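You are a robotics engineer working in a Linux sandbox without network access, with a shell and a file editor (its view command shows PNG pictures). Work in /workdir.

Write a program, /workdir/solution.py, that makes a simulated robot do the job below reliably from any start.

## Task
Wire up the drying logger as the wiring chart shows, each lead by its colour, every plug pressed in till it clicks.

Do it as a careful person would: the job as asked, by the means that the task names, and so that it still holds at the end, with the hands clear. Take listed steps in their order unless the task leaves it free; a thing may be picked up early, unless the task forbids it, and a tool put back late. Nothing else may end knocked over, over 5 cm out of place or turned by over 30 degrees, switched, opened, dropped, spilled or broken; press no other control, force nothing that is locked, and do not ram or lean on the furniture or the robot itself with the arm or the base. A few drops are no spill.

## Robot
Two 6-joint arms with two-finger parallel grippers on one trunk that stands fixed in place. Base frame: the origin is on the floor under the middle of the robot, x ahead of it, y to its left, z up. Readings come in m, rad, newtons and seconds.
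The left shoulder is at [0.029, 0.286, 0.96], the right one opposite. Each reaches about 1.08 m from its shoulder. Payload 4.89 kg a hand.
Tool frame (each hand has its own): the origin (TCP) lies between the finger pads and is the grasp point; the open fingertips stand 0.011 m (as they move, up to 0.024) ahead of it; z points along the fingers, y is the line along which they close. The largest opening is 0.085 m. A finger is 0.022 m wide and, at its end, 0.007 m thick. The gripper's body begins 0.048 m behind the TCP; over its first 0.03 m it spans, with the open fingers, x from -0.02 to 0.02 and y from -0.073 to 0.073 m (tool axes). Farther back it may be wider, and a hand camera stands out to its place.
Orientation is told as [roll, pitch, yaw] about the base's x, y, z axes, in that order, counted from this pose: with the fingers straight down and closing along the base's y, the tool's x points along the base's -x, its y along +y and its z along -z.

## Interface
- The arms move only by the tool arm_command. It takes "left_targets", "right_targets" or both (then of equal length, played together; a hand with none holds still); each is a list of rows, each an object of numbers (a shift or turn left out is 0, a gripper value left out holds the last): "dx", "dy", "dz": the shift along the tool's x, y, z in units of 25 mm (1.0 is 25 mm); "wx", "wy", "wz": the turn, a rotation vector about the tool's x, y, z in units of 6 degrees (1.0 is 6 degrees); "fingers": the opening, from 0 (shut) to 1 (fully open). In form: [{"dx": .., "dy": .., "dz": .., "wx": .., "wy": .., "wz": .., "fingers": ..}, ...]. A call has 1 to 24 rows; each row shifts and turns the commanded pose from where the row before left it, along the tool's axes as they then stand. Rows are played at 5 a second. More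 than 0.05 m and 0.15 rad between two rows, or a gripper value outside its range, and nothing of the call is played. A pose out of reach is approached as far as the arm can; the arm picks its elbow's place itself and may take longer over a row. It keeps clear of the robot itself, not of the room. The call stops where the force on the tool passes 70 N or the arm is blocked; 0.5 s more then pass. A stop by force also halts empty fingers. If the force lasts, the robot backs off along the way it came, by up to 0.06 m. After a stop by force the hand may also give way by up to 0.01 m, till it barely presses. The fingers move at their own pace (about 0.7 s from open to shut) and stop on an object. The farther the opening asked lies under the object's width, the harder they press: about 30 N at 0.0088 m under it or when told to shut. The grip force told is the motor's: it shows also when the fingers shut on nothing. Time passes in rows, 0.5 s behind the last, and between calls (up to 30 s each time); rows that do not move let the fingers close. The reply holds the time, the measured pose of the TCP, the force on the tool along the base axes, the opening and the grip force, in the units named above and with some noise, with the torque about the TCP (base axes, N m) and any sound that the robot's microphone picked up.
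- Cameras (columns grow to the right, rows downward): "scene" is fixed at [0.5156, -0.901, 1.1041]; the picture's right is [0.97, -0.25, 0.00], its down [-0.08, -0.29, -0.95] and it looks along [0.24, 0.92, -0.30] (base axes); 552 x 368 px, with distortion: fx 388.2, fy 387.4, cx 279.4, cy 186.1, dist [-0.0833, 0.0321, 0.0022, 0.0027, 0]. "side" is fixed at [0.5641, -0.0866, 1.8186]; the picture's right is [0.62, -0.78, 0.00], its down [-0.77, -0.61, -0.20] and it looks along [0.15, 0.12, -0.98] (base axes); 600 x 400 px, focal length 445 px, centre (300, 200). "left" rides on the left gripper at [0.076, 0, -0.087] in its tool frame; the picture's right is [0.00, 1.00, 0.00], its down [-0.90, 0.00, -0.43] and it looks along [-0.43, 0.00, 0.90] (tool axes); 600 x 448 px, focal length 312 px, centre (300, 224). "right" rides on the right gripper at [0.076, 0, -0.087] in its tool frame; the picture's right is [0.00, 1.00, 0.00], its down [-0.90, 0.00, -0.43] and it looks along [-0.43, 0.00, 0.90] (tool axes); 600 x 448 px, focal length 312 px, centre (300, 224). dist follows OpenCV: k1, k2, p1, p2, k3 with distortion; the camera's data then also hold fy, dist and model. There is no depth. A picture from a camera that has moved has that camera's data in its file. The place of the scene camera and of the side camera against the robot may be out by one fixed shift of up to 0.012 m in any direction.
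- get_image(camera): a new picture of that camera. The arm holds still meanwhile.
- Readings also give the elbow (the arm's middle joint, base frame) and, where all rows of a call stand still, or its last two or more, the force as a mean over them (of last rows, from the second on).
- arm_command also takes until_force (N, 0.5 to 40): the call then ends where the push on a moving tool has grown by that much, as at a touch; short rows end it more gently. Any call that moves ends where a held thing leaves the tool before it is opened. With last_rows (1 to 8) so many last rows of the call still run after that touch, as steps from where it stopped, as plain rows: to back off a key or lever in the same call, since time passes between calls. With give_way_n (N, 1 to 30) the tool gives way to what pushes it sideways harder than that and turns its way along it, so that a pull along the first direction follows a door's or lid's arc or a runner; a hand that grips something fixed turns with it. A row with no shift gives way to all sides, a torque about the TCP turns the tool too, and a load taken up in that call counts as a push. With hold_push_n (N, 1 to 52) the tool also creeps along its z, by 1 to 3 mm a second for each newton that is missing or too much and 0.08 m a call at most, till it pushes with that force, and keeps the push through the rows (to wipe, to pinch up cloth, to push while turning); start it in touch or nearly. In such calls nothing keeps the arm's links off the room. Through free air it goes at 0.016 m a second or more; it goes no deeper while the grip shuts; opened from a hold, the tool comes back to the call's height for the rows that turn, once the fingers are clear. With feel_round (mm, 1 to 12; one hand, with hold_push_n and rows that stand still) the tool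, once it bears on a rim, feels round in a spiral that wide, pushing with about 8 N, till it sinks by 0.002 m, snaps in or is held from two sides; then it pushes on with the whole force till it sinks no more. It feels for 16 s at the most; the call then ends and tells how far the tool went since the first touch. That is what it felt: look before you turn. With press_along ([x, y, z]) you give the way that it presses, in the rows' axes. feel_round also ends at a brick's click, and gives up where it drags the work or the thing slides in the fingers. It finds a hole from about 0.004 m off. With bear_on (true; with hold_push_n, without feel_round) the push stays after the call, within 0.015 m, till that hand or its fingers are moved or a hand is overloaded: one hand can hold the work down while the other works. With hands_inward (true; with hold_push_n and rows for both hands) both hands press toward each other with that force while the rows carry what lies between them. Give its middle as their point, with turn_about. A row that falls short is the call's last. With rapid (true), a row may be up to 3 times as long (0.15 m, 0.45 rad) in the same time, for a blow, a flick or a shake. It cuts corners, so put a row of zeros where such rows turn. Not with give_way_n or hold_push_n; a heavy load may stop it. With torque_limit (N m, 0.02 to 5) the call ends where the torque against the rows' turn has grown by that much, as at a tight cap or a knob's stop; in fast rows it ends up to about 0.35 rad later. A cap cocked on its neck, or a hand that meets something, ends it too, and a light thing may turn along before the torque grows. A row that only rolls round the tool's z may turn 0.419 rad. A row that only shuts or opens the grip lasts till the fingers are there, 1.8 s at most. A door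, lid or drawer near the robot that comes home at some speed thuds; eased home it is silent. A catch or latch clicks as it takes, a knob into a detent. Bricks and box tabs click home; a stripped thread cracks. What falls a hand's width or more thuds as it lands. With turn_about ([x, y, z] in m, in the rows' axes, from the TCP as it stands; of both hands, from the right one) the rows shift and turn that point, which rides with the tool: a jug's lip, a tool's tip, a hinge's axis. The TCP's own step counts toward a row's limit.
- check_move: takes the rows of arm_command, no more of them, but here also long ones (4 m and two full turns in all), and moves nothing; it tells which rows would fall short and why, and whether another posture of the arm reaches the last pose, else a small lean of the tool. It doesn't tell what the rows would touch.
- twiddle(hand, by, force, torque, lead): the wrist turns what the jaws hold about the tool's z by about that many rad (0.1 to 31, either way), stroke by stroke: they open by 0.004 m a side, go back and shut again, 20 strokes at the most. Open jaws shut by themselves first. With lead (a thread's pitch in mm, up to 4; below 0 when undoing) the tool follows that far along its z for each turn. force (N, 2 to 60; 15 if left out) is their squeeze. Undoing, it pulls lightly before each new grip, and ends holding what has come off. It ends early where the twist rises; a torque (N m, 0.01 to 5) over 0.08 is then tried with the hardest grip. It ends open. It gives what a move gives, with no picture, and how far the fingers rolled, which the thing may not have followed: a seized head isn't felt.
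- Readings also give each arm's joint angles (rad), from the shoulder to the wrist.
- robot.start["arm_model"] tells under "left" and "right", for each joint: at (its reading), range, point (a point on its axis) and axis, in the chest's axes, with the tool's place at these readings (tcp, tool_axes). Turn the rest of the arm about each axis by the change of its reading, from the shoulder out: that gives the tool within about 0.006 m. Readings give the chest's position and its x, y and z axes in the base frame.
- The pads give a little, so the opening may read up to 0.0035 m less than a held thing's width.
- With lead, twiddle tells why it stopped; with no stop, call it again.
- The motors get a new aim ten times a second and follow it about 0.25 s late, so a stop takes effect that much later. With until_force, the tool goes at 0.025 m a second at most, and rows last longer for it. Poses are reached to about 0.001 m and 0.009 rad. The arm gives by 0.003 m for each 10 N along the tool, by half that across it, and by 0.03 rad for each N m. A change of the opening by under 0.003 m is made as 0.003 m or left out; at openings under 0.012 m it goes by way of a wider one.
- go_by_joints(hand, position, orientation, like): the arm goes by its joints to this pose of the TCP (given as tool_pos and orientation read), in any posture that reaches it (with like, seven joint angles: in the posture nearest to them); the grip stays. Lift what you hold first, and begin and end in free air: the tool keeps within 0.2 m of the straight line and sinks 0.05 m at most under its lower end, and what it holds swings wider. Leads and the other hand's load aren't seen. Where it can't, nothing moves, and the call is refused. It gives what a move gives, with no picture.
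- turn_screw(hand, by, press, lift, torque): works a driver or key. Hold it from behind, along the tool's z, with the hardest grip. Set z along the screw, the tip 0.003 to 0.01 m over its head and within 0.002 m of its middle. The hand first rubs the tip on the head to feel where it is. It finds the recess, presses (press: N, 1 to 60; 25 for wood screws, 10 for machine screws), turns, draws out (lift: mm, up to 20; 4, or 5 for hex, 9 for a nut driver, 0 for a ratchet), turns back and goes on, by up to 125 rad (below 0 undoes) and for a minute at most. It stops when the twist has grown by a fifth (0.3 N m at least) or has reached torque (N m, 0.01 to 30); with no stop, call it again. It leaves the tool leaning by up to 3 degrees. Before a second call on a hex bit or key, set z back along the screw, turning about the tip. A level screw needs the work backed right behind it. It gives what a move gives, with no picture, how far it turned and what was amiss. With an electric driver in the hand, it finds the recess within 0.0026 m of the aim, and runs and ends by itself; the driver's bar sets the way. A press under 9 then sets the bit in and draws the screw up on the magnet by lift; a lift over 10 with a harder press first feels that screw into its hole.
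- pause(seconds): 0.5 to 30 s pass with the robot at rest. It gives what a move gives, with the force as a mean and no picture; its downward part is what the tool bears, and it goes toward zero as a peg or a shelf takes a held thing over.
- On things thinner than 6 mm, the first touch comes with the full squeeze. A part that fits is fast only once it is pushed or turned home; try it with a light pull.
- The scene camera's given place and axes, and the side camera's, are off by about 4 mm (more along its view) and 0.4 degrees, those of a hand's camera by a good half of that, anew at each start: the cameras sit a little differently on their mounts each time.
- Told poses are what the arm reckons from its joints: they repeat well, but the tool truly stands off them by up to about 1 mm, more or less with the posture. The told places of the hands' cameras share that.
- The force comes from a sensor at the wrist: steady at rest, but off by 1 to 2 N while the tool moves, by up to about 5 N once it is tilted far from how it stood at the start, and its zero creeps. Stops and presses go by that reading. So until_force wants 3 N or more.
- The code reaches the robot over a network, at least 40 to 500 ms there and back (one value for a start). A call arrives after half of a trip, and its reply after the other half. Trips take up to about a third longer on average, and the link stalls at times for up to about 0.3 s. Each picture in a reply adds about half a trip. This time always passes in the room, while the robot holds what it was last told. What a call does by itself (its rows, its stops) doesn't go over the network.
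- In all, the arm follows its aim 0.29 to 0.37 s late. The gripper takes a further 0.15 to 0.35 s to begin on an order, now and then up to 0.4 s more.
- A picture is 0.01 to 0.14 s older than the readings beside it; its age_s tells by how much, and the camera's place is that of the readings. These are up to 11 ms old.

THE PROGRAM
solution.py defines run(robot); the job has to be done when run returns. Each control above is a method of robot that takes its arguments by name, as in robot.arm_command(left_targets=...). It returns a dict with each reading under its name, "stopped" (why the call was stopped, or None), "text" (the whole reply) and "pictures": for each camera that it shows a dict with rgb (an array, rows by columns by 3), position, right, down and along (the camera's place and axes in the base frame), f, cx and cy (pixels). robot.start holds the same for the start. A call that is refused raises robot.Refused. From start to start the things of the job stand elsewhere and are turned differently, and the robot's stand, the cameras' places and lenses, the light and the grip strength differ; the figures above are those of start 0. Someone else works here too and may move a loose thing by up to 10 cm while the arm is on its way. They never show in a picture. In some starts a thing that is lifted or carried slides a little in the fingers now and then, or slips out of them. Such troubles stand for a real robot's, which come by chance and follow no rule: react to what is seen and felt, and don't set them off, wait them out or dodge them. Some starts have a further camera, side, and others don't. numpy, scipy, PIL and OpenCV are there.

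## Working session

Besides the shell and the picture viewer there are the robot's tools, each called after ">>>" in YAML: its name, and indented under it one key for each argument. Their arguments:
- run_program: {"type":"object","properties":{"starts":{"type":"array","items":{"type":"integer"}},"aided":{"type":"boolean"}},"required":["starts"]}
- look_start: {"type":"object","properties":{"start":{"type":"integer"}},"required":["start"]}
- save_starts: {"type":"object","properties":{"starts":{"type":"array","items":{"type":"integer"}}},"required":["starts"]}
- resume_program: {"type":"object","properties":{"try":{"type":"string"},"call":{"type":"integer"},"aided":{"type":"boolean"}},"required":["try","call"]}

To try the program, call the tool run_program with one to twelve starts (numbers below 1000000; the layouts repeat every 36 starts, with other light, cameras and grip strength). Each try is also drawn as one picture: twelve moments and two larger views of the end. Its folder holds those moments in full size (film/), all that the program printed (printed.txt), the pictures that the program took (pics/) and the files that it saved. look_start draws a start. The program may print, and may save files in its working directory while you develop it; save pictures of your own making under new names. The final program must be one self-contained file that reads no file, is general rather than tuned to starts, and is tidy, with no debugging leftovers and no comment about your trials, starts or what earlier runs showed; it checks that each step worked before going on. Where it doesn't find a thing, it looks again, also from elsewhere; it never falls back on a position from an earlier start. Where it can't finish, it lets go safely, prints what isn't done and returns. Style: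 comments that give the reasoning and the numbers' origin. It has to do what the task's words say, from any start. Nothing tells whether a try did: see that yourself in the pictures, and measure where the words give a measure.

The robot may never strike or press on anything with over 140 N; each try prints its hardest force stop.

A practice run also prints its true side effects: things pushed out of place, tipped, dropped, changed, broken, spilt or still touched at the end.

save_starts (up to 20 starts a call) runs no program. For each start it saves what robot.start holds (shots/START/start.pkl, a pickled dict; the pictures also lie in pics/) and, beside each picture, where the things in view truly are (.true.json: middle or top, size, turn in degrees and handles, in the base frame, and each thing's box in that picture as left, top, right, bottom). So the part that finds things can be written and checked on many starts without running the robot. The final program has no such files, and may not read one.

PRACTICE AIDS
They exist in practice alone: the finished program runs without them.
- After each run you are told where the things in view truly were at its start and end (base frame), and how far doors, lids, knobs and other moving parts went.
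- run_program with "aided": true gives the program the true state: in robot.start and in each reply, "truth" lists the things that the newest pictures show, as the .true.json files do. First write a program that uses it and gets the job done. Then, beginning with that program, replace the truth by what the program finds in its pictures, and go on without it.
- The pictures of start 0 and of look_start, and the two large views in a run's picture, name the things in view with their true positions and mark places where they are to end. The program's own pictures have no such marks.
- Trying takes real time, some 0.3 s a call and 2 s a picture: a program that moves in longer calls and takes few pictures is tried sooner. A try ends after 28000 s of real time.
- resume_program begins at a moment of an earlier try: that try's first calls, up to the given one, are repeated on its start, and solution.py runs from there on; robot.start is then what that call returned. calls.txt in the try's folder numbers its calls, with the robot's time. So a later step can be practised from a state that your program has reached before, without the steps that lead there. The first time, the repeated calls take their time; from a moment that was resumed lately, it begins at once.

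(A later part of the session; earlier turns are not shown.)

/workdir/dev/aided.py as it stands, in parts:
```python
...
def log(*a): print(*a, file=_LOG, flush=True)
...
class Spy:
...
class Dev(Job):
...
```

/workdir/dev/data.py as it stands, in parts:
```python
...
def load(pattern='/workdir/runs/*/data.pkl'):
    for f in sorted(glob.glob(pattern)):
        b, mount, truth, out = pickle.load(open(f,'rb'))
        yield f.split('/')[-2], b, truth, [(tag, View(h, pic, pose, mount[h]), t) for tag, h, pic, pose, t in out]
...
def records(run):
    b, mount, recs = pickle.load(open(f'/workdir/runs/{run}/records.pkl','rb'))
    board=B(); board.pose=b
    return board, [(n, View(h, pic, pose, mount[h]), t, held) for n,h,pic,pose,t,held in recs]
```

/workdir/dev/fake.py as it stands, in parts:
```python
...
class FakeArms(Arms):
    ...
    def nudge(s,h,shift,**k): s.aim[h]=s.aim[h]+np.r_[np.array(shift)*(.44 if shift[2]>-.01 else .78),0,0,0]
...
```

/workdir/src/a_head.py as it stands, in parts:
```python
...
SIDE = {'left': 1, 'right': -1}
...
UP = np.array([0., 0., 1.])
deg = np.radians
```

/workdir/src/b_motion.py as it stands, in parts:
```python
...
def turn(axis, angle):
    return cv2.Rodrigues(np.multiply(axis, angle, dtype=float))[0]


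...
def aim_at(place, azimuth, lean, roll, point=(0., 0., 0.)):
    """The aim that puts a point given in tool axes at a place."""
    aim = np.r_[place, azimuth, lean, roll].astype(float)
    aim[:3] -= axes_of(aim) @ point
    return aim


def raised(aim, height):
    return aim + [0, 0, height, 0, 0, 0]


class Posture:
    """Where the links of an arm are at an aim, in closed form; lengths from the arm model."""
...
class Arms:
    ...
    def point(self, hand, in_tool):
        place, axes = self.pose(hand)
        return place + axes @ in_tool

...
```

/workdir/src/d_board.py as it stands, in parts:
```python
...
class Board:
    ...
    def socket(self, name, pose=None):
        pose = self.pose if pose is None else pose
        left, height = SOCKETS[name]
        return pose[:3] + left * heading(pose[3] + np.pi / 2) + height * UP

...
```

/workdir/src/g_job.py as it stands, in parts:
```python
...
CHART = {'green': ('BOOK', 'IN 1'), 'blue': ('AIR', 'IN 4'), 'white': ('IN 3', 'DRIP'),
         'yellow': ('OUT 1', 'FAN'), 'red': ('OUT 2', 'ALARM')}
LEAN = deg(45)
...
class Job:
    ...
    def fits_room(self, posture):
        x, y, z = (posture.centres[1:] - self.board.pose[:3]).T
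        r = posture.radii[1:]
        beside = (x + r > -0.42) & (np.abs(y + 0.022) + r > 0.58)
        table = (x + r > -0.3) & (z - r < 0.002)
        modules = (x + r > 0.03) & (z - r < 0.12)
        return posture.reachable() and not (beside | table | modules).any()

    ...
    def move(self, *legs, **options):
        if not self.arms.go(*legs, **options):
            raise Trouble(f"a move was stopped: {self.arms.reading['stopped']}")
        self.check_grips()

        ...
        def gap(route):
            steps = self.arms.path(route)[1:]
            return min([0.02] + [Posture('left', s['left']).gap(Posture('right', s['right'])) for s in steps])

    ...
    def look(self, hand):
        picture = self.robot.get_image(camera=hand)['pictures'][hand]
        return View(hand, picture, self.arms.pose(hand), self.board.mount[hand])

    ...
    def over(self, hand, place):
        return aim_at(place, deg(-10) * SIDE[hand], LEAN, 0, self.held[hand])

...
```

```bash
cd /workdir && ls runs/012_start55 runs/012_start55/film | head -80; cat runs/012_start55/log.txt | cut -c1-260
```

```text
runs/012_start55:
calls.txt
film
film.png
log.txt
pics
printed.txt
records.pkl
s142_trouble.png
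s248_hang.png
s265_hang.png
s289_trouble.png
s294_hang.png
s387_trouble.png
s447_hang.png
s465_hang.png
s482_hang.png
s568_trouble.png
s663_trouble.png
s672_end.png
solution.py

runs/012_start55/film:
00_0s.png
01_47s.png
02_102s.png
03_153s.png
04_220s.png
05_313s.png
06_500s.png
07_689s.png
08_855s.png
09_1007s.png
10_1243s.png
11_1421s.png
board [ 0.8851  0.0192  0.7388 -0.001 ] {'left': array([-0.0011, -0.0004, -0.0025,  0.0057,  0.0009, -0.0008]), 'right': array([-0.0006, -0.0008, -0.0039, -0.002 ,  0.0013, -0.0034])}
--- step at call 16, clock 17.2
plans {'blue': ([b(0.7456,0.3392)@-16, b(0.7296,0.2857)@-18], np.float64(0.5), ('right', None)), 'green': ([g(0.8096,0.1052)@-4, g(0.8131,0.1612)@-4], np.float64(0.5), ('right', None)), 'white': ([w(0.7841,0.0057)@-34, w(0.8231,0.0482)@-36], 0.0, None), 'red':
   [23] sight right g(0.8106,0.1052)@-4 crowd 0 score 0.88/0.43 err (array([ 3.7, -1.6]), 0, np.float64(0.747))
pick right g(0.8106,0.1052)@-4 floor 0.000739497696601088 [ 1.2 -1.4  0.3]
  width 0.0127
make room right [ 0.0003 -0.0629  0.005   0.3316  0.      0.    ]
   [32] sight left g(0.8141,0.1607)@6 crowd 0 score 0.87/0.47 err (array([ 2. , -1.3]), 0, np.float64(0.747))
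pick left g(0.8141,0.1607)@6 floor 0.0016127821171911805 [ 3.2 -1.7  2.9]
  width 0.0127
   [41] inhand left along -2.6 across 0.8 side 0.4 tilt 2 82.0
ring left [-0.2053  0.533   0.    ]
   [42] inhand right along -3.2 across 1.2 side 1.5 tilt 1 103.0
ring right [-0.3625 -0.4571  0.    ]
   [45] inhand left along -2.1 across 0.2 side 0.6 tilt 2 82.0
  at [-0.023  -0.663   6.0548] [ 2.2 -1.8  2.5]
  push 9 [  1.0345  -0.2188 -10.5888] [ 1.6 -1.9  2.1] None
   [47] 81.6 stopped stopped in row 12 (left hand): the force on the tool changed by as much as was asked; the commanded pose now lies on the row's line, as far along as the tool got heard snap 0.0127 0.0127
  push 22 [  0.631   -0.2195 -16.3136] [ 3.3 -2.4  6. ] snap
   [49] inhand right along -3.8 across 0.5 side 1.5 tilt 1 104.0
  at [-0.007  -0.1742  5.3418] [ 1.6 -0.8 -0.4]
  push 9 [  1.2649   0.3227 -11.0202] [ 2.4 -1.5 -3.9] None
  push 22 [  1.4812   0.4283 -13.4107] [ 1.2 -1.5 -1.1] None
   [52] 93.8 stopped stopped in row 19 (right hand): the force on the tool changed by as much as was asked; the commanded pose now lies on the row's line, as far along as the tool got heard snap 0.0127 0.0127
  push 40 [  3.6866   0.7562 -18.9701] [-0.1 -0.9  2. ] snap
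--- step at call 55, clock 99.0
plans {'blue': ([b(0.7456,0.3397)@-16, b(0.7296,0.2857)@-18], np.float64(0.5), ('right', None)), 'white': ([w(0.7931,0.0002)@-40, w(0.8231,0.0482)@-38], np.float64(0.5), ('right', None)), 'red': ([r(0.7346,-0.0793)@30, r(0.7581,-0.1303)@30], 0.0, None), 'yello
   [61] sight right w(0.7931,0.0002)@-40 crowd 0 score 0.91/0.64 err (array([ 3.2, -1.3]), -1, np.float64(0.747))
pick right w(0.7931,0.0002)@-40 floor 0.0007594874573252364 [ 0.3 -1.6  0.7]
  width 0.0127
make room right [-0.0021 -0.0857  0.005   0.6981  0.      0.    ]
   [70] sight left w(0.8251,0.0472)@6 crowd 0 score 0.73/0.94 err (array([ 3. , -0.9]), 1, np.float64(0.747))
make room right [ 0.   -0.06  0.    0.    0.    0.  ]
   [73] sight left w(0.8246,0.0452)@22 crowd 0 score 0.75/0.97 err (array([ 3.2, -1.3]), 0, np.float64(0.747))
make room right [ 0.0008 -0.026  -0.0005  0.2618  0.      0.3491]
   [76] sight left w(0.8271,0.0462)@28 crowd 0 score 0.87/0.96 err (array([ 6.2, -0.8]), 1, np.float64(0.747))
pick left w(0.8271,0.0462)@28 floor 0.001512575154498097 [ 2.9 -0.9  3.3]
  width 0.0127
   [85] inhand left along -6.0 across 0.3 side 0.0 tilt 1 80.0
ring left [-0.2014  0.5998  0.    ]
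   [86] inhand right along -2.5 across 0.4 side 0.9 tilt 1 101.0
ring right [-0.3909 -0.4627  0.    ]
   [89] inhand left along -6.9 across -0.1 side 0.4 tilt 1 80.0
  at [-0.2334 -0.092   4.2925] [ 2.  -1.6  2. ]
  push 9 [  0.155   -0.3438 -14.7385] [ 1.6 -1.9 10.3] None
  push 22 [  0.5535  -0.3982 -18.3046] [ 2.6 -2.   5.3] None
  push 40 [  1.077   -0.2431 -17.9294] [ 0.2 -1.2  6. ] None
   [95] inhand left along -6.3 across 0.3 side 0.4 tilt 1 80.0
  at [ 1.23   -0.2676  4.8672] [ 1.9 -1.4  1.6]
  push 9 [ 1.2834 -0.6315 -7.4195] [ 1.5 -1.3  1.4] None
  push 22 [  1.0668  -0.2222 -18.4046] [ 3.2 -2.3  2.8] None
  push 40 [  1.2025  -0.1582 -18.2679] [ 1.4 -1.3  5.1] None
   [101] inhand left along -5.9 across 0.1 side 0.1 tilt 1 81.0
  at [-1.8079  0.102   5.3237] [ 1.6 -1.5  1.8]
  push 9 [-1.5234  0.2348 -6.4046] [ 2.8 -2.   3.5] None
  push 22 [-1.4675  0.2721 -6.5458] [ 2.7 -1.7  5.1] None
  push 40 [  0.5285  -0.1094 -17.9618] [ 0.8 -1.8  5.6] None
   [107] inhand left along -18.3 across -0.1 side 0.3 tilt 6 81.0
  at [0.8388 1.8822 5.8671] [ 1.7 -1.8  2.3]
  push 9 [  0.0541   1.569  -18.2328] [ 2.  -0.9  2.7] None
  push 22 [  0.483    1.4592 -18.3076] [ 2.8 -1.9  5. ] None
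  push 40 [  1.3635   1.1554 -18.0888] [ 0.8 -2.4  6.8] None
   [113] inhand left along -18.1 across -0.5 side 0.2 tilt 7 81.0
  at [ 0.4752 -1.063   5.0861] [ 1.3 -2.1  1.5]
  push 9 [ -0.1391  -1.1778 -18.4763] [ 2.2 -2.   2.9] None
  push 22 [  0.0893  -1.1743 -18.4466] [ 3.7 -1.7  5.1] None
  push 40 [  1.2099  -1.5283 -18.27  ] [ 1.1 -1.7  5.7] None
   [119] inhand left along -17.7 across -1.2 side -0.1 tilt 7 80.0
  at [ 4.0146 -0.6666  4.4617] [ 1.8 -1.8  2.3]
  push 9 [  4.5216  -0.9293 -18.4383] [ 2.2 -1.4  3.2] None
  push 22 [  4.7433  -0.8957 -18.2686] [ 3.3 -1.8  5. ] None
  push 40 [  5.6606  -1.357  -18.0862] [ 1.8 -1.6  5.8] None
   [125] inhand left along -18.4 across -1.2 side 0.2 tilt 7 80.0
  at [-4.2702  1.0674  5.8298] [ 2.4 -2.6  1.1]
  push 9 [ -4.2702   1.1674 -17.8702] [ 2.9 -1.6  2.2] None
  push 22 [ -3.527    0.8015 -18.3076] [ 3.2 -1.3  5. ] None
  push 40 [ -2.4038   0.2939 -18.0683] [ 2.3 -2.1  4.4] None
   [131] inhand left along -18.6 across -0.3 side -0.0 tilt 7 81.0
  at [ 6.5903 -0.6869  5.5298] [ 1.8 -1.4  1.8]
  push 9 [  6.5184  -0.6811 -18.4516] [-0.2 -1.9  4. ] None
  push 22 [  6.7673  -0.7471 -18.466 ] [ 2.5 -2.4  5.6] None
  push 40 [  7.6836  -1.026  -18.1862] [-0.1 -1.4  6.5] None
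   [137] inhand left along -18.0 across -0.6 side -0.3 tilt 7 81.0
  at [-5.3688  0.4206  6.1619] [ 3.2 -1.7  1.9]
  push 9 [ -5.4757   0.3833 -18.3381] [ 1.9 -1.3  2.8] None
  push 22 [ -5.2203   0.44   -18.3076] [ 1.6 -1.5  5.9] None
  push 40 [ -3.9118   0.0072 -17.9826] [ 1.1 -1.6  5.4] None
TROUBLE white a plug did not go in
--- step at call 149, clock 291.2
plans {'blue': ([b(0.7456,0.3397)@-16, b(0.7296,0.2857)@-18], np.float64(0.5), ('right', None)), 'white': ([w(0.7616,-0.0223)@-24, w(0.7481,0.1377)@48], np.float64(0.5), ('right', None)), 'red': ([r(0.7581,-0.1308)@28, r(0.7351,-0.0793)@30], 0.0, None), 'yello
   [156] sight right w(0.7631,-0.0258)@-28 crowd 0 score 0.93/0.65 err (array([ 3.8, -1.1]), -2, np.float64(0.746))
pick right w(0.7631,-0.0258)@-28 floor 0.0008948037840784684 [ 0.5 -1.4  0.4]
  width 0.0127
make room right [ 0.0053 -0.0567  0.0032  1.2741  0.      0.6981]
   [165] sight left w(0.7491,0.1382)@62 crowd 0 score 0.84/1.02 err (array([ 2.7, -0.9]), 0, np.float64(0.747))
make room right [ 0.   -0.04  0.    0.    0.    0.  ]
   [168] sight left w(0.7466,0.1337)@72 crowd 0 score 0.83/1.08 err (array([ 2.9, -0.3]), 2, np.float64(0.747))
make room right [-0.04 -0.02  0.    0.    0.    0.  ]
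   [171] sight left w(0.7421,0.1247)@74 crowd 0 score 0.79/1.09 err (array([ 4. , -0.6]), 1, np.float64(0.747))
pick left w(0.7421,0.1247)@74 floor 0.0013948452599592542 [ 3.8 -0.4  1.6]
  width 0.0127
   [180] inhand left along -3.8 across -0.1 side 0.7 tilt 1 84.0
ring left [0.3841 0.5305 0.    ]
   [181] inhand right along -3.4 across 0.3 side 0.8 tilt 1 105.0
ring right [-0.5816 -0.5281  0.    ]
   [184] inhand left along -4.4 across 0.6 side 0.2 tilt 1 84.0
  at [0.0186 0.0423 4.7274] [ 1.7 -2.4  2.6]
  push 9 [ -0.0696  -0.2407 -12.8543] [ 3.5 -2.   3.1] None
   [186] 364.4 stopped stopped in row 12 (left hand): the force on the tool changed by as much as was asked; the commanded pose now lies on the row's line, as far along as the tool got heard snap 0.0127 0.0127
  push 22 [  0.4955   0.0479 -18.4651] [ 3.6 -2.6  4.6] snap
   [188] inhand right along -3.8 across 0.5 side 0.8 tilt 1 105.0
  at [0.3357 0.5548 5.4053] [ 1.1 -2.4 -0.2]
  push 9 [  0.5948   0.4278 -12.6833] [ 1.3 -1.7 -0.3] None
   [190] 372.3 stopped stopped in row 12 (right hand): the force on the tool changed by as much as was asked; the commanded pose now lies on the row's line, as far along as the tool got heard snap 0.0127 0.0127
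  push 22 [  1.1859   0.3643 -17.6638] [ 3.6 -1.2  0.3] snap
--- step at call 193, clock 377.5
plans {'blue': ([b(0.7456,0.3397)@-16, b(0.7291,0.2862)@-18], np.float64(0.5), ('right', None)), 'red': ([r(0.7586,-0.1303)@28, r(0.7351,-0.0788)@30], 0.0, None), 'yellow': ([y(0.7666,-0.3513)@-32, y(0.7951,-0.3043)@-30], np.float64(0.25000000000000006), None)
   [199] sight right b(0.7316,0.2842)@-16 crowd 0 score 0.86/0.67 err (array([ 4.1, -1.2]), 1, np.float64(0.746))
pick right b(0.7316,0.2842)@-16 floor 0.0007770968233820064 [ 0.8 -1.9  0.7]
  width 0.0127
make room right [ 0.04   -0.0847  0.005   0.5411  0.      0.    ]
   [208] sight left b(0.7506,0.3367)@24 crowd 0 score 0.86/0.63 err (array([ 2.5, -0.5]), 0, np.float64(0.747))
make room right [ 0.04 -0.04  0.    0.    0.    0.  ]
   [211] sight left b(0.7521,0.3352)@44 crowd 0 score 0.84/0.68 err (array([ 2.3, -1.3]), 1, np.float64(0.747))
make room right [ 0.0046 -0.007  -0.0005  0.5236  0.      0.3491]
   [214] sight left b(0.7516,0.3352)@50 crowd 0 score 0.89/0.72 err (array([ 2.6, -0.3]), 0, np.float64(0.747))
pick left b(0.7516,0.3352)@50 floor 0.0015771383823978136 [ 3.5 -0.4  2. ]
  width 0.0127
   [223] inhand left along -1.9 across -0.3 side 0.4 tilt 0 82.0
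ring left [-0.1414  0.5124  0.    ]
   [224] inhand right along -3.5 across -0.2 side 1.2 tilt 0 104.0
ring right [-0.4692 -1.0717  0.    ]
   [227] inhand left along -2.5 across 0.2 side 0.1 tilt 0 82.0
  at [0.0942 0.1628 4.6885] [ 0.8 -1.6  2.7]
  push 9 [  0.1409   0.0871 -11.3054] [ 2.2 -2.3  3.1] None
   [229] 443.3 stopped stopped in row 11 (left hand): the force on the tool changed by as much as was asked; the commanded pose now lies on the row's line, as far along as the tool got heard snap 0.0127 0.0127
  push 22 [  0.4638  -0.0118 -16.4394] [ 1.6 -2.7  5.9] snap
   [231] inhand right along -3.2 across 0.5 side 0.5 tilt 0 104.0
  at [-0.0565  0.463   4.9676] [ 0.7 -1.8  0. ]
  push 9 [  0.2154   0.766  -10.6945] [ 2.6 -1.1  0.7] None
   [233] 450.5 stopped stopped in row 10 (right hand): the force on the tool changed by as much as was asked; the commanded pose now lies on the row's line, as far along as the tool got heard snap 0.0127 0.0127
  push 22 [  0.7313   0.8958 -16.3235] [ 2.1 -0.9 -4.3] snap
--- step at call 236, clock 456.1
plans {'red': ([r(0.7576,-0.1308)@30, r(0.7351,-0.0793)@30], 0.0, None), 'yellow': ([y(0.7661,-0.3513)@-32, y(0.7951,-0.3043)@-30], np.float64(0.30000000000000004), None)}
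untangle right y(0.7661,-0.3513)@-32 right
   [241] sight right y(0.7656,-0.3498)@-32 crowd 0 score 0.90/0.79 err (array([ 0.7, -0.5]), -1, np.float64(0.746))
  width 0.0127
--- step at call 253, clock 503.1
   [254] 508.8 stopped None heard thud 0.0237 0.0244
plans {'red': ([r(0.7421,-0.0933)@74, r(0.7696,-0.1473)@80], 0.0, None), 'yellow': ([y(0.6921,-0.1333)@158, y(0.7611,-0.0833)@98], 0.0, None)}
untangle right r(0.7696,-0.1473)@80 right
   [258] sight right r(0.7686,-0.1473)@82 crowd 0 score 0.94/0.71 err (array([-0.3,  0.1]), -1, np.float64(0.747))
  width 0.0127
--- step at call 270, clock 551.7
plans {'red': ([r(0.7666,-0.0268)@14, r(0.7366,-0.1453)@-54], np.float64(0.5), ('left', None)), 'yellow': ([y(0.6886,-0.1353)@122, y(0.7596,-0.0823)@84], np.float64(0.5), None)}
   [276] sight left r(0.7676,-0.0268)@18 crowd 0 score 0.93/0.62 err (array([ 3.6, -0.3]), -1, np.float64(0.748))
pick left r(0.7676,-0.0268)@18 floor 0.0012949033261344667 [ 3.2 -2.   2.2]
  width 0.0127
make room left [ 0.0459  0.0953  0.0032 -1.0996  0.     -0.6981]
   [285] sight right r(0.7381,-0.1268)@-70 crowd 26 score 0.86/0.61 err (array([ 3.6, -0.6]), -5, np.float64(0.748))
make room left [0.   0.08 0.   0.   0.   0.  ]
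   [288] sight right r(0.7466,-0.1198)@-94 crowd 47 score 0.91/0.59 err (array([ 0.2, -0.1]), -168, np.float64(0.748))
TROUBLE red a red plug lies badly
--- step at call 299, clock 620.2
plans {'red': ([r(0.7616,0.1477)@-8, r(0.7141,0.0477)@-20], np.float64(0.5), ('right', None)), 'yellow': ([y(0.6881,-0.1348)@122, y(0.7591,-0.0823)@84], np.float64(0.5), None)}
   [306] sight right r(0.7141,0.0482)@-20 crowd 0 score 0.83/0.60 err (array([3.6, 1.3]), 178, np.float64(0.747))
pick right r(0.7141,0.0482)@-20 floor 0.0007859048948176683 [-0.2 -2.2  0.8]
  width 0.0127
make room right [-0.0005 -0.043   0.005   0.3491  0.      0.    ]
   [315] sight left r(0.7626,0.1537)@12 crowd 0 score 0.70/0.57 err (array([0.6, 1.5]), -178, np.float64(0.75))
make room right [ 0.0003 -0.0223  0.      0.2618  0.      0.    ]
   [318] sight left r(0.7611,0.1567)@26 crowd 0 score 0.63/0.51 err (array([0.6, 2. ]), -178, np.float64(0.75))
make room right [ 0.0024 -0.0056 -0.0005  0.2618  0.      0.3491]
   [321] sight left r(0.7611,0.1577)@28 crowd 0 score 0.68/0.53 err (array([0.2, 1.1]), -176, np.float64(0.75))
pick left r(0.7611,0.1577)@28 floor 0.0014774708532773184 [ 3.7 -1.1  2.3]
  width 0.0127
   [330] inhand left along -4.1 across 3.8 side 0.2 tilt 13 -81.0
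ring left [0.1417 0.6935 0.    ]
   [331] inhand right along -0.5 across -0.1 side 0.4 tilt 0 -81.0
ring right [-0.1558 -0.222   0.    ]
   [334] inhand left along -4.1 across 3.8 side -0.0 tilt 13 -81.0
  at [-0.3955  0.5387  4.1221] [ 2.5 -1.9  1.9]
  push 9 [-0.094  0.41  -4.74 ] [ 2.8 -1.9  3.1] None
  push 22 [ 0.3533  0.1923 -5.2828] [ 2.3 -1.9  2. ] None
  push 40 [  5.4383  -0.5676 -18.3707] [ 2.8 -2.   3.5] None
   [340] inhand left along -13.4 across -1.7 side 0.4 tilt 40 -84.0
  at [2.135  0.1181 4.8225] [ 1.6 -2.1  1. ]
  push 9 [  2.3408   0.0551 -18.8775] [ 3.  -2.2  2.8] None
  push 22 [  2.4332  -0.0713 -18.7503] [ 2.  -1.8  5.5] None
  push 40 [  3.3873  -0.426  -18.5557] [ 2.  -1.7  4.6] None
   [346] inhand left along -13.0 across -1.2 side 0.1 tilt 40 -84.0
  at [-1.3502  1.4052  5.223 ] [ 2.6 -2.2  1.5]
  push 9 [ -1.3656   1.3836 -18.8397] [ 2.2 -2.3  2.9] None
  push 22 [ -1.4667   0.8529 -18.7457] [ 3.5 -2.2  4.1] None
  push 40 [ -0.4942   0.1084 -18.3963] [ 1.3 -1.5  4.9] None
   [352] inhand left along -14.3 across -2.2 side 0.1 tilt 40 -85.0
  at [0.6223 1.3273 3.9032] [ 1.6 -1.9  1.7]
  push 9 [  0.9568   1.7808 -18.6587] [ 2.8 -1.2  3.1] None
  push 22 [  1.1392   1.6728 -18.4924] [ 2.1 -1.   4.6] None
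  push 40 [  2.163    1.2338 -18.3557] [ 2.6 -1.4  4.1] None
   [358] inhand left along -13.3 across -1.7 side -0.2 tilt 40 -84.0
  at [-0.6547 -1.4669  4.897 ] [ 2.2 -1.7  1.1]
  push 9 [  0.3453  -1.6669 -18.703 ] [ 2.7 -1.9  2.3] None
  push 22 [  0.5611  -1.5848 -18.6342] [ 4.  -2.4  4.4] None
  push 40 [  1.5242  -2.1428 -18.374 ] [ 1.1 -1.2  4.8] None
   [364] inhand left along -13.1 across -2.0 side 0.4 tilt 40 -84.0
  at [ 3.8162 -1.0443  5.0405] [ 2.3 -1.8  1. ]
  push 9 [  4.0228  -0.9073 -18.6595] [ 2.5 -1.9  2.3] None
  push 22 [  4.1537  -0.9094 -18.6312] [ 2.3 -1.3  5. ] None
  push 40 [  5.3538  -1.3476 -18.4149] [ 2.4 -2.9  4.1] None
   [370] inhand left along -13.5 across -2.0 side -0.4 tilt 40 -85.0
  at [-3.9095  2.0173  5.66  ] [ 2.9 -2.3  1. ]
  push 9 [ -3.9095   1.7173 -18.54  ] [ 2.5 -1.8  1.9] None
  push 22 [ -3.9043   1.6277 -18.7457] [ 2.5 -1.9  3.7] None
  push 40 [ -3.3244   1.5646 -18.5367] [ 1.7 -1.5  5.7] None
   [376] inhand left along -13.7 across -1.5 side -0.1 tilt 40 -84.0
  at [ 5.3365 -0.5925  4.5031] [ 1.9 -2.   0.9]
  push 9 [  5.9365  -0.6925 -18.4969] [ 2.5 -1.8  1.8] None
  push 22 [  6.2537  -0.7094 -18.5312] [ 3.3 -2.2  4. ] None
  push 40 [  7.3385  -1.162  -18.374 ] [ 1.6 -2.2  4.3] None
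   [382] inhand left along -13.4 across -1.7 side 0.3 tilt 40 -84.0
  at [-5.7298  2.1701  4.7974] [ 2.1 -1.7  1.7]
  push 9 [ -5.4298   2.0701 -18.5026] [ 2.7 -2.   2. ] None
  push 22 [ -5.3181   1.9989 -18.6118] [ 3.4 -2.5  4.3] None
  push 40 [ -4.2558   1.6987 -18.415 ] [ 1.5 -2.3  5.5] None
TROUBLE red a plug did not go in
--- step at call 394, clock 817.2
plans {'red': ([r(0.7536,0.1507)@40, r(0.7661,-0.0253)@-34], np.float64(0.5), ('right', None)), 'yellow': ([y(0.6886,-0.1353)@122, y(0.7596,-0.0818)@84], np.float64(0.5), None)}
   [401] sight right r(0.7661,-0.0278)@-36 crowd 0 score 0.84/0.62 err (array([3.1, 1.7]), 179, np.float64(0.746))
pick right r(0.7661,-0.0278)@-36 floor 0.00116827993661206 [-0.2 -1.9  0.2]
  width 0.0127
make room right [ 0.001  -0.0531  0.0045  1.1519  0.      0.3491]
   [410] sight left r(0.7481,0.1552)@70 crowd 0 score 0.75/0.56 err (array([1. , 1.9]), -178, np.float64(0.749))
make room right [ 0.0036 -0.0446 -0.0014  0.2618  0.      0.3491]
   [413] sight left r(0.7401,0.1507)@86 crowd 0 score 0.96/0.69 err (array([1.2, 1.1]), -180, np.float64(0.747))
pick left r(0.7401,0.1507)@86 floor 0.0013507193943136375 [3.6 0.4 0.4]
  width 0.0127
   [422] inhand left along -2.7 across 0.6 side 0.6 tilt 1 -59.0
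ring left [0.281  0.5846 0.    ]
   [423] inhand right along -1.6 across -0.6 side 0.8 tilt 1 -89.0
ring right [-0.4452 -0.2503  0.    ]
   [426] inhand left along -2.6 across 1.0 side 0.3 tilt 1 -59.0
  at [0.5623 0.7898 5.6029] [ 1.9 -2.5  2.2]
  push 9 [  0.0788  -0.0334 -12.5448] [ 0.8 -3.5 10.7] None
   [428] 886.9 stopped stopped in row 13 (left hand): the force on the tool changed by as much as was asked; the commanded pose now lies on the row's line, as far along as the tool got heard snap 0.0127 0.0127
  push 22 [  1.5424  -0.1606 -18.5497] [-2.1 -1.   5. ] snap
   [430] inhand right along -1.0 across -0.7 side 0.7 tilt 0 -89.0
  at [0.2152 0.2697 5.2007] [ 0.2 -1.7 -0.5]
  push 9 [ -0.0761   0.3546 -13.0615] [ 0.5 -2.3 -4.6] None
   [432] 894.4 stopped stopped in row 11 (right hand): the force on the tool changed by as much as was asked; the commanded pose now lies on the row's line, as far along as the tool got heard snap 0.0127 0.0127
  push 22 [  0.6881   0.1995 -15.107 ] [ 1.4 -1.4  1.7] snap
--- step at call 435, clock 899.4
plans {'yellow': ([y(0.6881,-0.1348)@122, y(0.7596,-0.0823)@82], np.float64(0.5), None)}
untangle right y(0.6881,-0.1348)@122 left
   [440] sight right y(0.6876,-0.1353)@122 crowd 0 score 0.93/0.79 err (array([0.6, 0.2]), -1, np.float64(0.747))
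  width 0.0127
--- step at call 452, clock 942.0
plans {'yellow': ([y(0.7121,-0.0963)@-88, y(0.7661,0.1022)@2], np.float64(0.5), None)}
untangle right y(0.7121,-0.0963)@-88 right
   [458] sight right y(0.7126,-0.0983)@-88 crowd 0 score 0.76/0.67 err (array([2.3, 0.6]), 0, np.float64(0.747))
  width 0.0127
--- step at call 470, clock 989.7
plans {'yellow': ([y(0.6976,-0.0348)@66, y(0.7641,-0.0658)@22], np.float64(0.5), None)}
untangle right y(0.6976,-0.0348)@66 left
   [475] sight right y(0.6976,-0.0368)@64 crowd 0 score 0.85/0.78 err (array([ 0.6, -1.3]), -2, np.float64(0.747))
  width 0.0127
--- step at call 487, clock 1034.8
plans {'yellow': ([y(0.6661,-0.0598)@-42, y(0.7611,0.0592)@10], np.float64(0.5), ('left', None))}
   [493] sight left y(0.7636,0.0632)@16 crowd 0 score 0.92/0.71 err (array([0.4, 0.2]), -180, np.float64(0.75))
pick left y(0.7636,0.0632)@16 floor 0.0015307745834216568 [ 3.7 -1.2  2.4]
  width 0.0127
make room left [ 0.006   0.015   0.0032 -1.0647  0.     -0.6981]
   [502] sight right y(0.6701,-0.0658)@-48 crowd 0 score 0.88/0.66 err (array([-0.1,  0.3]), -179, np.float64(0.747))
pick right y(0.6701,-0.0658)@-48 floor 0.00089477060334886 [-0.5 -1.8 -0.1]
  width 0.0127
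   [511] inhand left along -3.6 across 2.9 side 0.1 tilt 13 -97.0
ring left [0.463  0.4529 0.    ]
   [512] inhand right along -3.2 across 0.1 side 0.7 tilt 0 -38.0
ring right None
   [515] inhand left along -4.4 across 3.1 side 0.4 tilt 12 -97.0
  at [ 0.5839 -0.8697  5.7487] [ 3.  -2.1  1.8]
  push 9 [ 0.5431 -0.7897 -4.633 ] [ 3.5 -1.5  2.2] None
  push 22 [ 0.8142 -0.6185 -4.7818] [ 3.6 -1.5  4.2] None
  push 40 [  2.8422  -0.8494 -18.7093] [ 1.5 -0.6  5.4] None
   [521] inhand left along -13.4 across -2.6 side -0.6 tilt 42 -96.0
  at [ 1.9814 -0.6311  4.7729] [ 3.3 -1.9  1. ]
  push 9 [  2.0814  -0.7311 -18.9271] [ 3.4 -1.7  1.8] None
  push 22 [  2.21    -0.6858 -19.1011] [ 3.6 -2.4  4.9] None
  push 40 [  2.9323  -1.4967 -18.9098] [ 3.2 -1.5  4.9] None
   [527] inhand left along -13.4 across -3.2 side 0.2 tilt 42 -96.0
  at [-1.5259  0.7442  4.7477] [ 3.1 -2.   1.8]
  push 9 [ -1.5411   0.4566 -18.6525] [ 2.9 -2.3  1.7] None
  push 22 [ -1.3165   0.2839 -19.1244] [ 2.6 -0.6  4.7] None
  push 40 [ -0.3257  -0.2145 -18.8677] [ 1.8 -0.9  5.8] None
   [533] inhand left along -13.4 across -2.8 side 0.4 tilt 42 -96.0
  at [0.5762 1.382  5.7359] [ 3.3 -1.5  0.9]
  push 9 [  0.6762   1.582  -18.4641] [ 3.  -1.7  1.5] None
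  push 22 [  0.8579   1.4717 -19.3203] [ 3.5 -1.5  3.7] None
  push 40 [  2.0528   0.9481 -19.029 ] [ 2.4 -2.1  5.1] None
   [539] inhand left along -14.1 across -3.2 side -0.2 tilt 42 -97.0
  at [-0.972  -1.9419  4.144 ] [ 3.2 -1.4  1.1]
  push 9 [ -1.0653  -1.906  -18.656 ] [ 2.9 -1.8  1.8] None
  push 22 [ -0.7604  -1.6542 -19.2525] [ 3.6 -1.8  4.5] None
  push 40 [  0.3646  -2.059  -19.0503] [ 1.5 -0.8  6. ] None
   [545] inhand left along -13.9 across -2.4 side -0.1 tilt 42 -96.0
  at [ 4.2403 -0.2517  5.2476] [ 2.6 -1.8  0.4]
  push 9 [  4.2403  -0.4517 -19.3524] [ 3.4 -1.8  2. ] None
  push 22 [  4.4681  -0.4425 -19.2858] [ 3.7 -1.6  4.9] None
  push 40 [  5.2236  -0.9643 -18.9493] [ 2.6 -1.2  5.2] None
   [551] inhand left along -13.2 across -3.1 side 0.2 tilt 42 -97.0
  at [-3.7213  0.6968  4.9358] [ 3.2 -1.8  1.2]
  push 9 [ -3.4213   0.6968 -19.0642] [ 3.6 -2.1  1.4] None
  push 22 [ -3.0651   0.6002 -19.1821] [ 4.1 -1.5  3.1] None
  push 40 [ -2.2257   0.3855 -18.8677] [ 2.3 -1.3  5.4] None
   [557] inhand left along -13.7 across -2.3 side 0.5 tilt 41 -96.0
  at [ 6.2663 -0.9584  5.4665] [ 3.2 -1.9  0.9]
  push 9 [  6.0663  -0.7584 -18.5335] [ 3.8 -2.2  1.5] None
  push 22 [  6.5396  -0.8064 -19.1858] [ 4.2 -2.5  4.2] None
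  push 40 [  7.4805  -1.2469 -18.9085] [ 2.5 -2.   4.2] None
   [563] inhand left along -14.3 across -3.0 side -0.2 tilt 42 -96.0
  at [-6.5675  0.9895  4.9174] [ 4.6 -1.6  1. ]
  push 9 [ -6.0675   1.3895 -19.2826] [ 3.3 -2.2  1.7] None
  push 22 [ -5.8251   1.1737 -19.1629] [ 2.8 -1.6  5. ] None
  push 40 [ -4.7469   0.683  -18.9696] [ 2.5 -1.5  4.5] None
TROUBLE yellow a plug did not go in
--- step at call 575, clock 1220.3
plans {'yellow': ([y(0.7501,0.1217)@28, y(0.7586,-0.0328)@-52], np.float64(0.5), ('right', None))}
   [582] sight right y(0.7596,-0.0378)@-52 crowd 0 score 0.92/0.69 err (array([ 3.8, -0.5]), 2, np.float64(0.747))
pick right y(0.7596,-0.0378)@-52 floor 0.0007770635761443767 [-1.1 -0.6  0.6]
  width 0.0127
make room right [-0.0007 -0.0149  0.0045  1.4312  0.      0.3491]
   [591] sight left y(0.7526,0.1197)@44 crowd 0 score 0.86/0.75 err (array([ 3.1, -1.2]), 4, np.float64(0.748))
make room right [ 0.0036 -0.0446 -0.0014  0.2618  0.      0.3491]
   [594] sight left y(0.7521,0.1182)@52 crowd 0 score 0.90/0.81 err (array([ 2.9, -0.7]), 4, np.float64(0.748))
make room right [ 0.   -0.02  0.    0.    0.    0.  ]
   [597] sight left y(0.7516,0.1167)@56 crowd 0 score 0.92/0.83 err (array([ 3., -0.]), 3, np.float64(0.748))
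pick left y(0.7516,0.1167)@56 floor 0.0013772713710155093 [5.1 0.4 2. ]
  width 0.0127
   [606] inhand left along -3.5 across 2.1 side 0.0 tilt 9 61.0
ring left [0.3603 0.4688 0.    ]
   [607] inhand right along -3.5 across 0.6 side 0.6 tilt 3 57.0
ring right None
   [610] inhand left along -2.6 across 1.4 side 0.2 tilt 9 62.0
  at [ 0.0551 -0.0866  5.5964] [ 4.  -2.2  2.1]
  push 9 [-0.1449  0.0134 -3.7036] [ 3.1 -1.7  2.3] None
  push 22 [-0.0203 -0.0556 -3.7121] [0.9 0.3 4.4] None
  push 40 [ -0.5995   0.3747 -18.0174] [ 0.3 -0.5  5. ] None
   [616] inhand left along -13.2 across 1.1 side -0.7 tilt 4 67.0
  at [ 1.7619 -0.0385  5.0029] [ 3.2 -1.6  1.7]
  push 9 [  2.0438  -0.4056 -13.427 ] [ 2.  -0.8 10.1] None
  push 22 [  3.7197  -1.2862 -17.7572] [ 4.7 -1.8  4.3] None
  push 40 [  5.0805  -1.7697 -17.3186] [ 4.3 -1.4  4.2] None
   [622] inhand left along -17.8 across 1.6 side 0.4 tilt 4 66.0
  at [-2.1029 -0.5938  4.3661] [ 3.9 -1.8  1.9]
  push 9 [ -2.2016  -0.3088 -18.1975] [ 3.1 -1.8  4.8] None
  push 22 [ -2.0766  -0.4026 -18.0703] [ 4.4 -2.1  4.6] None
  push 40 [ -0.8986  -1.1023 -18.0153] [ 3.6 -1.7  4.4] None
   [628] inhand left along -18.1 across 2.0 side 0.3 tilt 4 66.0
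  at [0.5864 1.9205 5.0592] [ 3.3 -1.8  1.4]
  push 9 [  0.5864   2.2205 -18.0408] [ 3.9 -1.3  2.1] None
  push 22 [  0.6506   2.1564 -17.9702] [ 4.3 -0.6  4.1] None
  push 40 [  1.7454   1.5924 -17.6967] [ 4.3 -0.9  4.5] None
   [634] inhand left along -18.0 across 1.5 side 0.2 tilt 4 66.0
  at [ 0.0191 -1.8596  5.2221] [ 4.1 -0.8  1.4]
  push 9 [  0.2191  -1.6596 -17.9779] [ 3.3 -2.   2.4] None
  push 22 [  0.1992  -1.8129 -17.9509] [ 4.2 -1.9  4.7] None
  push 40 [  1.1482  -2.2968 -17.6539] [ 2.5 -0.1  5.4] None
   [640] inhand left along -18.4 across 1.9 side 0.4 tilt 4 66.0
  at [ 4.5025 -0.5885  4.7963] [ 3.4 -1.8  1.6]
  push 9 [  4.4873  -0.6033 -18.1657] [ 3.5 -1.6  4.5] None
  push 22 [  4.6523  -0.5372 -18.1759] [ 4.7 -1.6  4.9] None
  push 40 [  5.328   -0.9156 -17.7539] [ 4.  -1.2  5.6] None
   [646] inhand left along -18.0 across 2.1 side -0.0 tilt 4 66.0
  at [-3.2257  0.8992  4.1773] [ 4.1 -1.7  1.3]
  push 9 [ -3.0408   0.8846 -17.8848] [ 3.9 -0.6  3.7] None
  push 22 [ -2.9336   0.8686 -17.8152] [ 4.  -1.3  4.9] None
  push 40 [ -2.0942   0.5236 -17.7154] [ 3.  -0.4  5.8] None
   [652] inhand left along -18.6 across 1.4 side 0.3 tilt 4 66.0
  at [ 6.1779 -1.3537  5.6342] [ 3.  -1.6  2.3]
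  push 9 [  6.3203  -1.3613 -17.9468] [ 4.2 -1.2  4.2] None
  push 22 [  6.7159  -1.3725 -17.9347] [ 3.5 -1.1  5.8] None
  push 40 [  7.6097  -1.7194 -17.7539] [ 2.5 -1.4  6.2] None
   [658] inhand left along -18.3 across 1.3 side 0.8 tilt 4 66.0
  at [-5.394   1.27    4.8649] [ 3.4 -1.9  2.3]
  push 9 [ -5.3482   1.3808 -18.1165] [ 3.7 -2.   4.2] None
  push 22 [ -5.0617   1.3809 -18.0736] [ 4.9 -2.5  4.9] None
  push 40 [ -3.9047   0.9633 -17.8154] [ 3.1 -0.9  5. ] None
TROUBLE yellow a plug did not go in
wired ['green', 'white', 'blue', 'red'] {'blue': 1, 'green': 1, 'white': 2, 'red': 4, 'yellow': 6}
```

View /workdir/start0/pics/000_side.png

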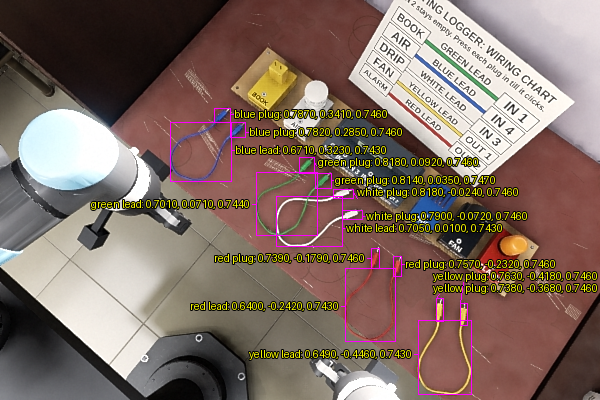

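```bash
cd /workdir && cat dev/data.py dev/v5.py dev/sheet.py && sed -n 38,56p runs/012_start55/calls.txt | cut -c1-200 && cat > dev/v6.py <<'EOF'
import sys, pickle, cv2, numpy as np
run = sys.argv[1]; calls = [int(a) for a in sys.argv[2:]]
pose, mount, recs = pickle.load(open(f'runs/{run}/records.pkl','rb'))
ims = []
for n, hand, pic, p, truth, held in recs:
    if n in calls:
        im = pic['rgb'][..., ::-1].copy()
        cv2.putText(im, f'{n} {hand}', (5, 20), 0, 0.6, (0, 255, 255), 2)
        ims.append(im)
while len(ims) % 2: ims.append(ims[0] * 0)
cv2.imwrite('v/a.png', np.vstack([np.hstack(ims[i:i+2]) for i in range(0, len(ims), 2)]))
EOF
python dev/v6.py 012_start55 41 45 85 89 330 334
```

```text
import pickle, glob, sys
sys.path.insert(0,'/workdir/dev')
from sheet import sheet
for f in sorted(glob.glob('/workdir/src/[a-f]*.py')): exec(open(f).read())
np.set_printoptions(precision=4, suppress=True, linewidth=200)
def load(pattern='/workdir/runs/*/data.pkl'):
    for f in sorted(glob.glob(pattern)):
        b, mount, truth, out = pickle.load(open(f,'rb'))
        yield f.split('/')[-2], b, truth, [(tag, View(h, pic, pose, mount[h]), t) for tag, h, pic, pose, t in out]
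def bgr(a): return np.ascontiguousarray(np.clip(a,0,255).astype(np.uint8)[..., ::-1])
class B: pass
def records(run):
    b, mount, recs = pickle.load(open(f'/workdir/runs/{run}/records.pkl','rb'))
    board=B(); board.pose=b
    return board, [(n, View(h, pic, pose, mount[h]), t, held) for n,h,pic,pose,t,held in recs]
from data import *
board,recs=records(sys.argv[1]); ims=[]
for n,v,t,held in recs:
    if str(n) in sys.argv[3:]:
        T=Table([v],board,[sys.argv[2]]); print(n,[(p.centre,p.score,p.level) for p in T.plugs[sys.argv[2]]])
        ims+=[bgr(v.rgb), bgr(np.dstack([T.maps[sys.argv[2]][::-1,::-1][:,max(0,int((T.corner[1]+1.2-v.pose[0][1])*1000)-300):][:,:600]*300]*3))]
sheet(ims,'v/a.png',2,0.9)
import sys, cv2, numpy as np, glob
def sheet(ims, name, cols=3, scale=1.0, labels=None):
    ims=[cv2.resize(i,None,fx=scale,fy=scale,interpolation=cv2.INTER_CUBIC if scale>1 else cv2.INTER_AREA) for i in ims]
    if labels:
        for i,l in zip(ims,labels): cv2.putText(i,str(l),(3,15),0,0.5,(0,255,255),1)
    h=max(i.shape[0] for i in ims); w=max(i.shape[1] for i in ims)
    cols=min(cols,len(ims))
    while len(ims)%cols: ims.append(np.zeros((h,w,3),np.uint8))
    ims=[cv2.copyMakeBorder(i,0,h-i.shape[0],0,w-i.shape[1],0) for i in ims]
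    cv2.imwrite(name,np.vstack([np.hstack(ims[i:i+cols]) for i in range(0,len(ims),cols)]))
if __name__=='__main__':
    out,cols,scale=sys.argv[1],int(sys.argv[2]),float(sys.argv[3])
    fs=sys.argv[4:]
    sheet([cv2.imread(f) for f in fs],out,cols,scale,[f.split('/')[-1][:-4] for f in fs])
38 62.6 s arm_command
39 68.1 s arm_command
40 72.1 s arm_command
41 72.2 s get_image
42 72.4 s get_image
43 74.0 s arm_command
44 75.2 s arm_command
45 75.3 s get_image
46 78.7 s arm_command
47 81.6 s arm_command
48 82.8 s arm_command
49 82.9 s get_image
50 86.1 s arm_command
51 89.4 s arm_command
52 93.8 s arm_command
53 95.1 s arm_command
54 96.9 s arm_command
55 99.0 s arm_command
56 102.3 s arm_command
```

View /workdir/v/a.png

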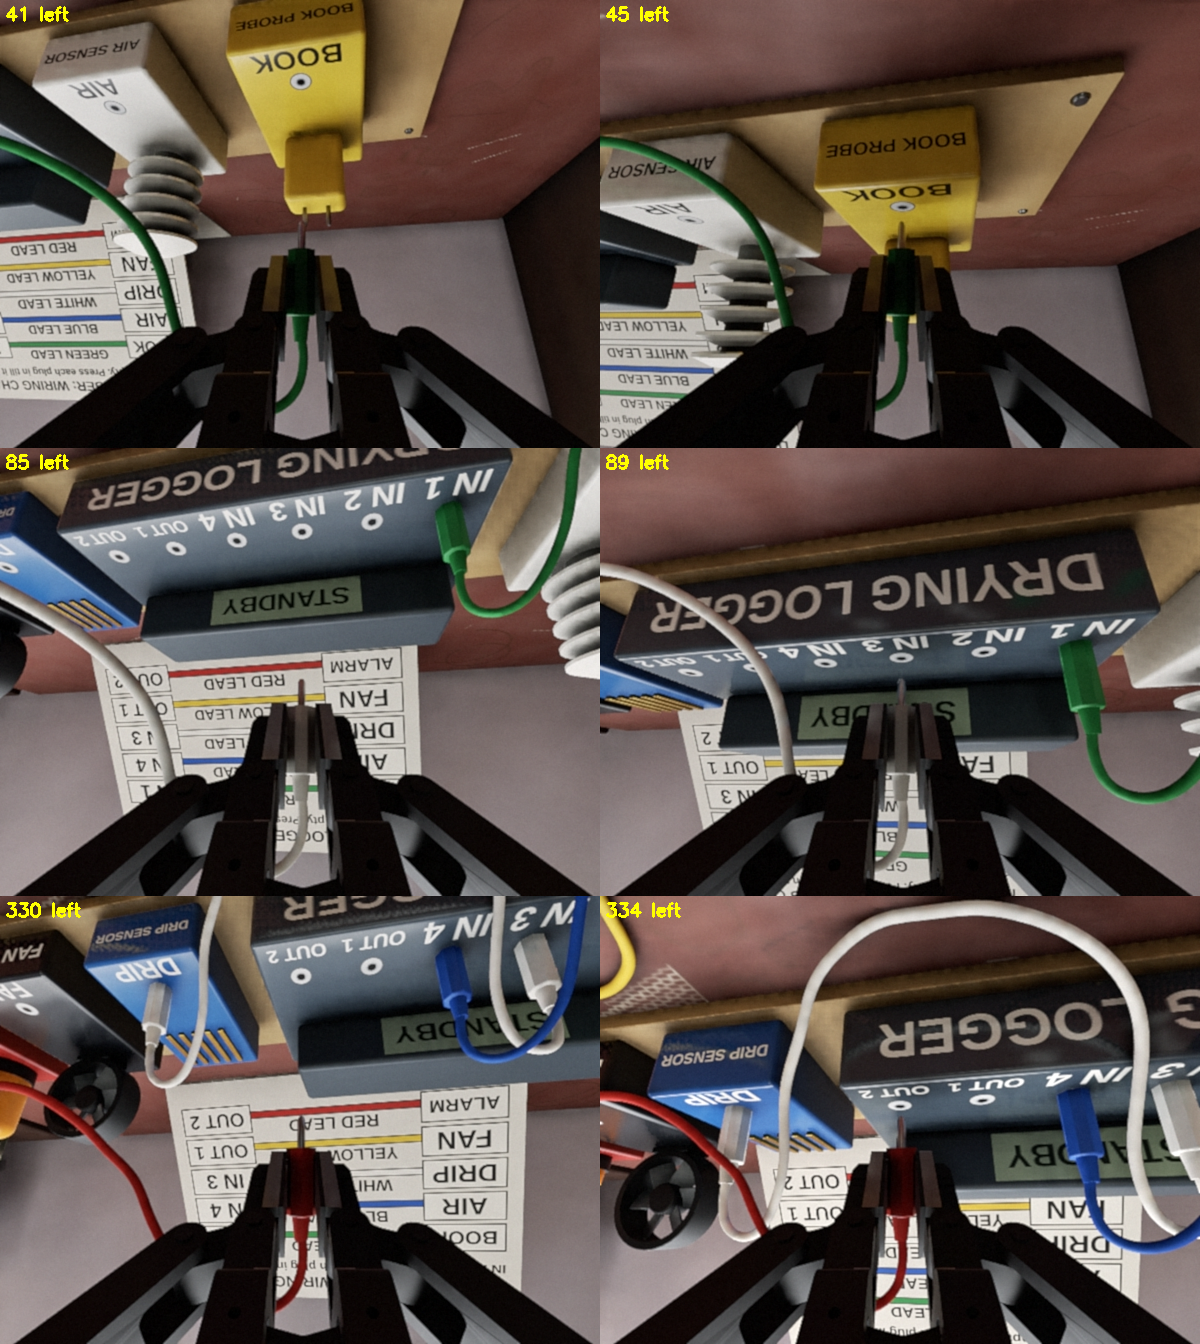

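```bash
cd /workdir && python - <<'EOF'
import pickle
b,m,recs=pickle.load(open('runs/012_start55/records.pkl','rb'))
print(repr(b),m)
for n,h,pic,p,t,held in recs:
    if n in (41,85,330,511): print(n,held)
EOF
cat > dev/x1.py <<'EOF'

def resume_job(robot, aims, held):
    j = Dev(Spy(robot))
    j.board.pose = np.array([0.8851, 0.0192, 0.7388, -0.001])
    j.board.mount['left'][:] = [-0.0011, -0.0004, -0.0025, 0.0057, 0.0009, -0.0008]
    j.board.mount['right'][:] = [-0.0006, -0.0008, -0.0039, -0.002, 0.0013, -0.0034]
    for h in SIDE: j.arms.aim[h] = np.r_[j.arms.pose(h)[0], aims[h]]
    j.held = held
    return j

def run(robot):
    tip = np.array([0.0079, 0, 0.0345])
    j = resume_job(robot, {h: [deg(-10) * s, LEAN, 0] for h, s in SIDE.items()}, {'left': tip.copy(), 'right': tip.copy()})
    a = j.arms
    try:
        home = dict(a.aim)
        for x, half, z, az, lean in [(-0.1, 0.05, 0.15, -30, 45), (-0.1, 0.05, 0.08, -30, 45), (-0.1, 0.05, 0.06, -30, 25), (-0.1, 0.04, 0.15, -35, 45)]:
            aims = {h: aim_at(j.board.pose[:3] + [x, 0.1 + half * s, z], deg(az) * s, deg(lean), 0, j.held[h]) for h, s in SIDE.items()}
            ps = [Posture(h, aims[h]) for h in SIDE]
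            log(x, half, z, az, lean, [j.fits_room(p) for p in ps], ps[0].gap(ps[1]))
            if all(j.fits_room(p) for p in ps) and ps[0].gap(ps[1]) > 0:
                j.move({h: raised(aim, 0.15 - z) for h, aim in aims.items()}, aims, pace=0.025)
                for h in SIDE: j.look(h)
        j.move({h: raised(aim, 0.06) for h, aim in a.aim.items()}, home, pace=0.025)
        sockets = {h: j.board.socket(n) for h, n in zip(SIDE, CHART['green'])}
        sockets['left'] += [-0.0002, 0.0005, 0]
        j.move({h: j.over(h, s + 0.014 * UP) for h, s in sockets.items()}, pace=0.02)
        h = 'left'; socket = sockets[h]; frame = turn(UP, deg(-10))
        j.held[h] = j.held[h] - 0.0023 * np.array([.7071, 0, .7071])
        for tilt in (0, -7, 7, -14, 14):
            row = []
            for ahead in (-3, -2, -1, 0, 1, 2, 3):
                j.move({h: aim_at(socket + frame @ [ahead, 0, 4] / 1000, deg(-10), LEAN + deg(tilt), 0, j.held[h])}, pace=0.005)
                a.nudge(h, -0.022 * UP, until_force=7)
                d = (a.point(h, j.held[h]) - socket) * 1000
                row.append((round(d[0], 1), round(d[2], 1), a.reading.get('heard')))
                j.move({h: raised(a.aim[h], 0.005 - d[2] / 1000)}, pace=0.005)
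            log('tilt', tilt, row); j.look(h)
    except Exception:
        log(traceback.format_exc())
    pickle.dump((j.board.pose, j.board.mount, j.records), open('records.pkl', 'wb'))
EOF
```

```text
array([ 0.88511208,  0.01923339,  0.73882424, -0.00104676]) {'left': array([-0.00108035, -0.00043522, -0.00249889,  0.00569285,  0.00090602,
       -0.00075812]), 'right': array([-0.00060525, -0.00078748, -0.00388459, -0.00201282,  0.00126923,
       -0.00337948])}
41 {'right': array([0.01783902, 0.        , 0.04438905]), 'left': array([0.01747165, 0.        , 0.04422936])}
85 {'right': array([0.01764155, 0.        , 0.04406381]), 'left': array([ 0.01743897, -0.        ,  0.04405437])}
330 {'right': array([ 0.01794728, -0.        ,  0.04469928]), 'left': array([0.0176826 , 0.        , 0.04418438])}
511 {'left': array([0.01818181, 0.        , 0.04446152]), 'right': array([0.01755801, 0.        , 0.04421733])}
```

```bash
cd /workdir && sed -i 's/tip = np.array(\[0.0079, 0, 0.0345\])/tip = np.array([0.0176, 0, 0.0443])/' dev/x1.py && cat src/*.py dev/aided.py dev/x1.py > solution.py && python -c "exec(open('solution.py').read())"
```

```text
(no output)
```

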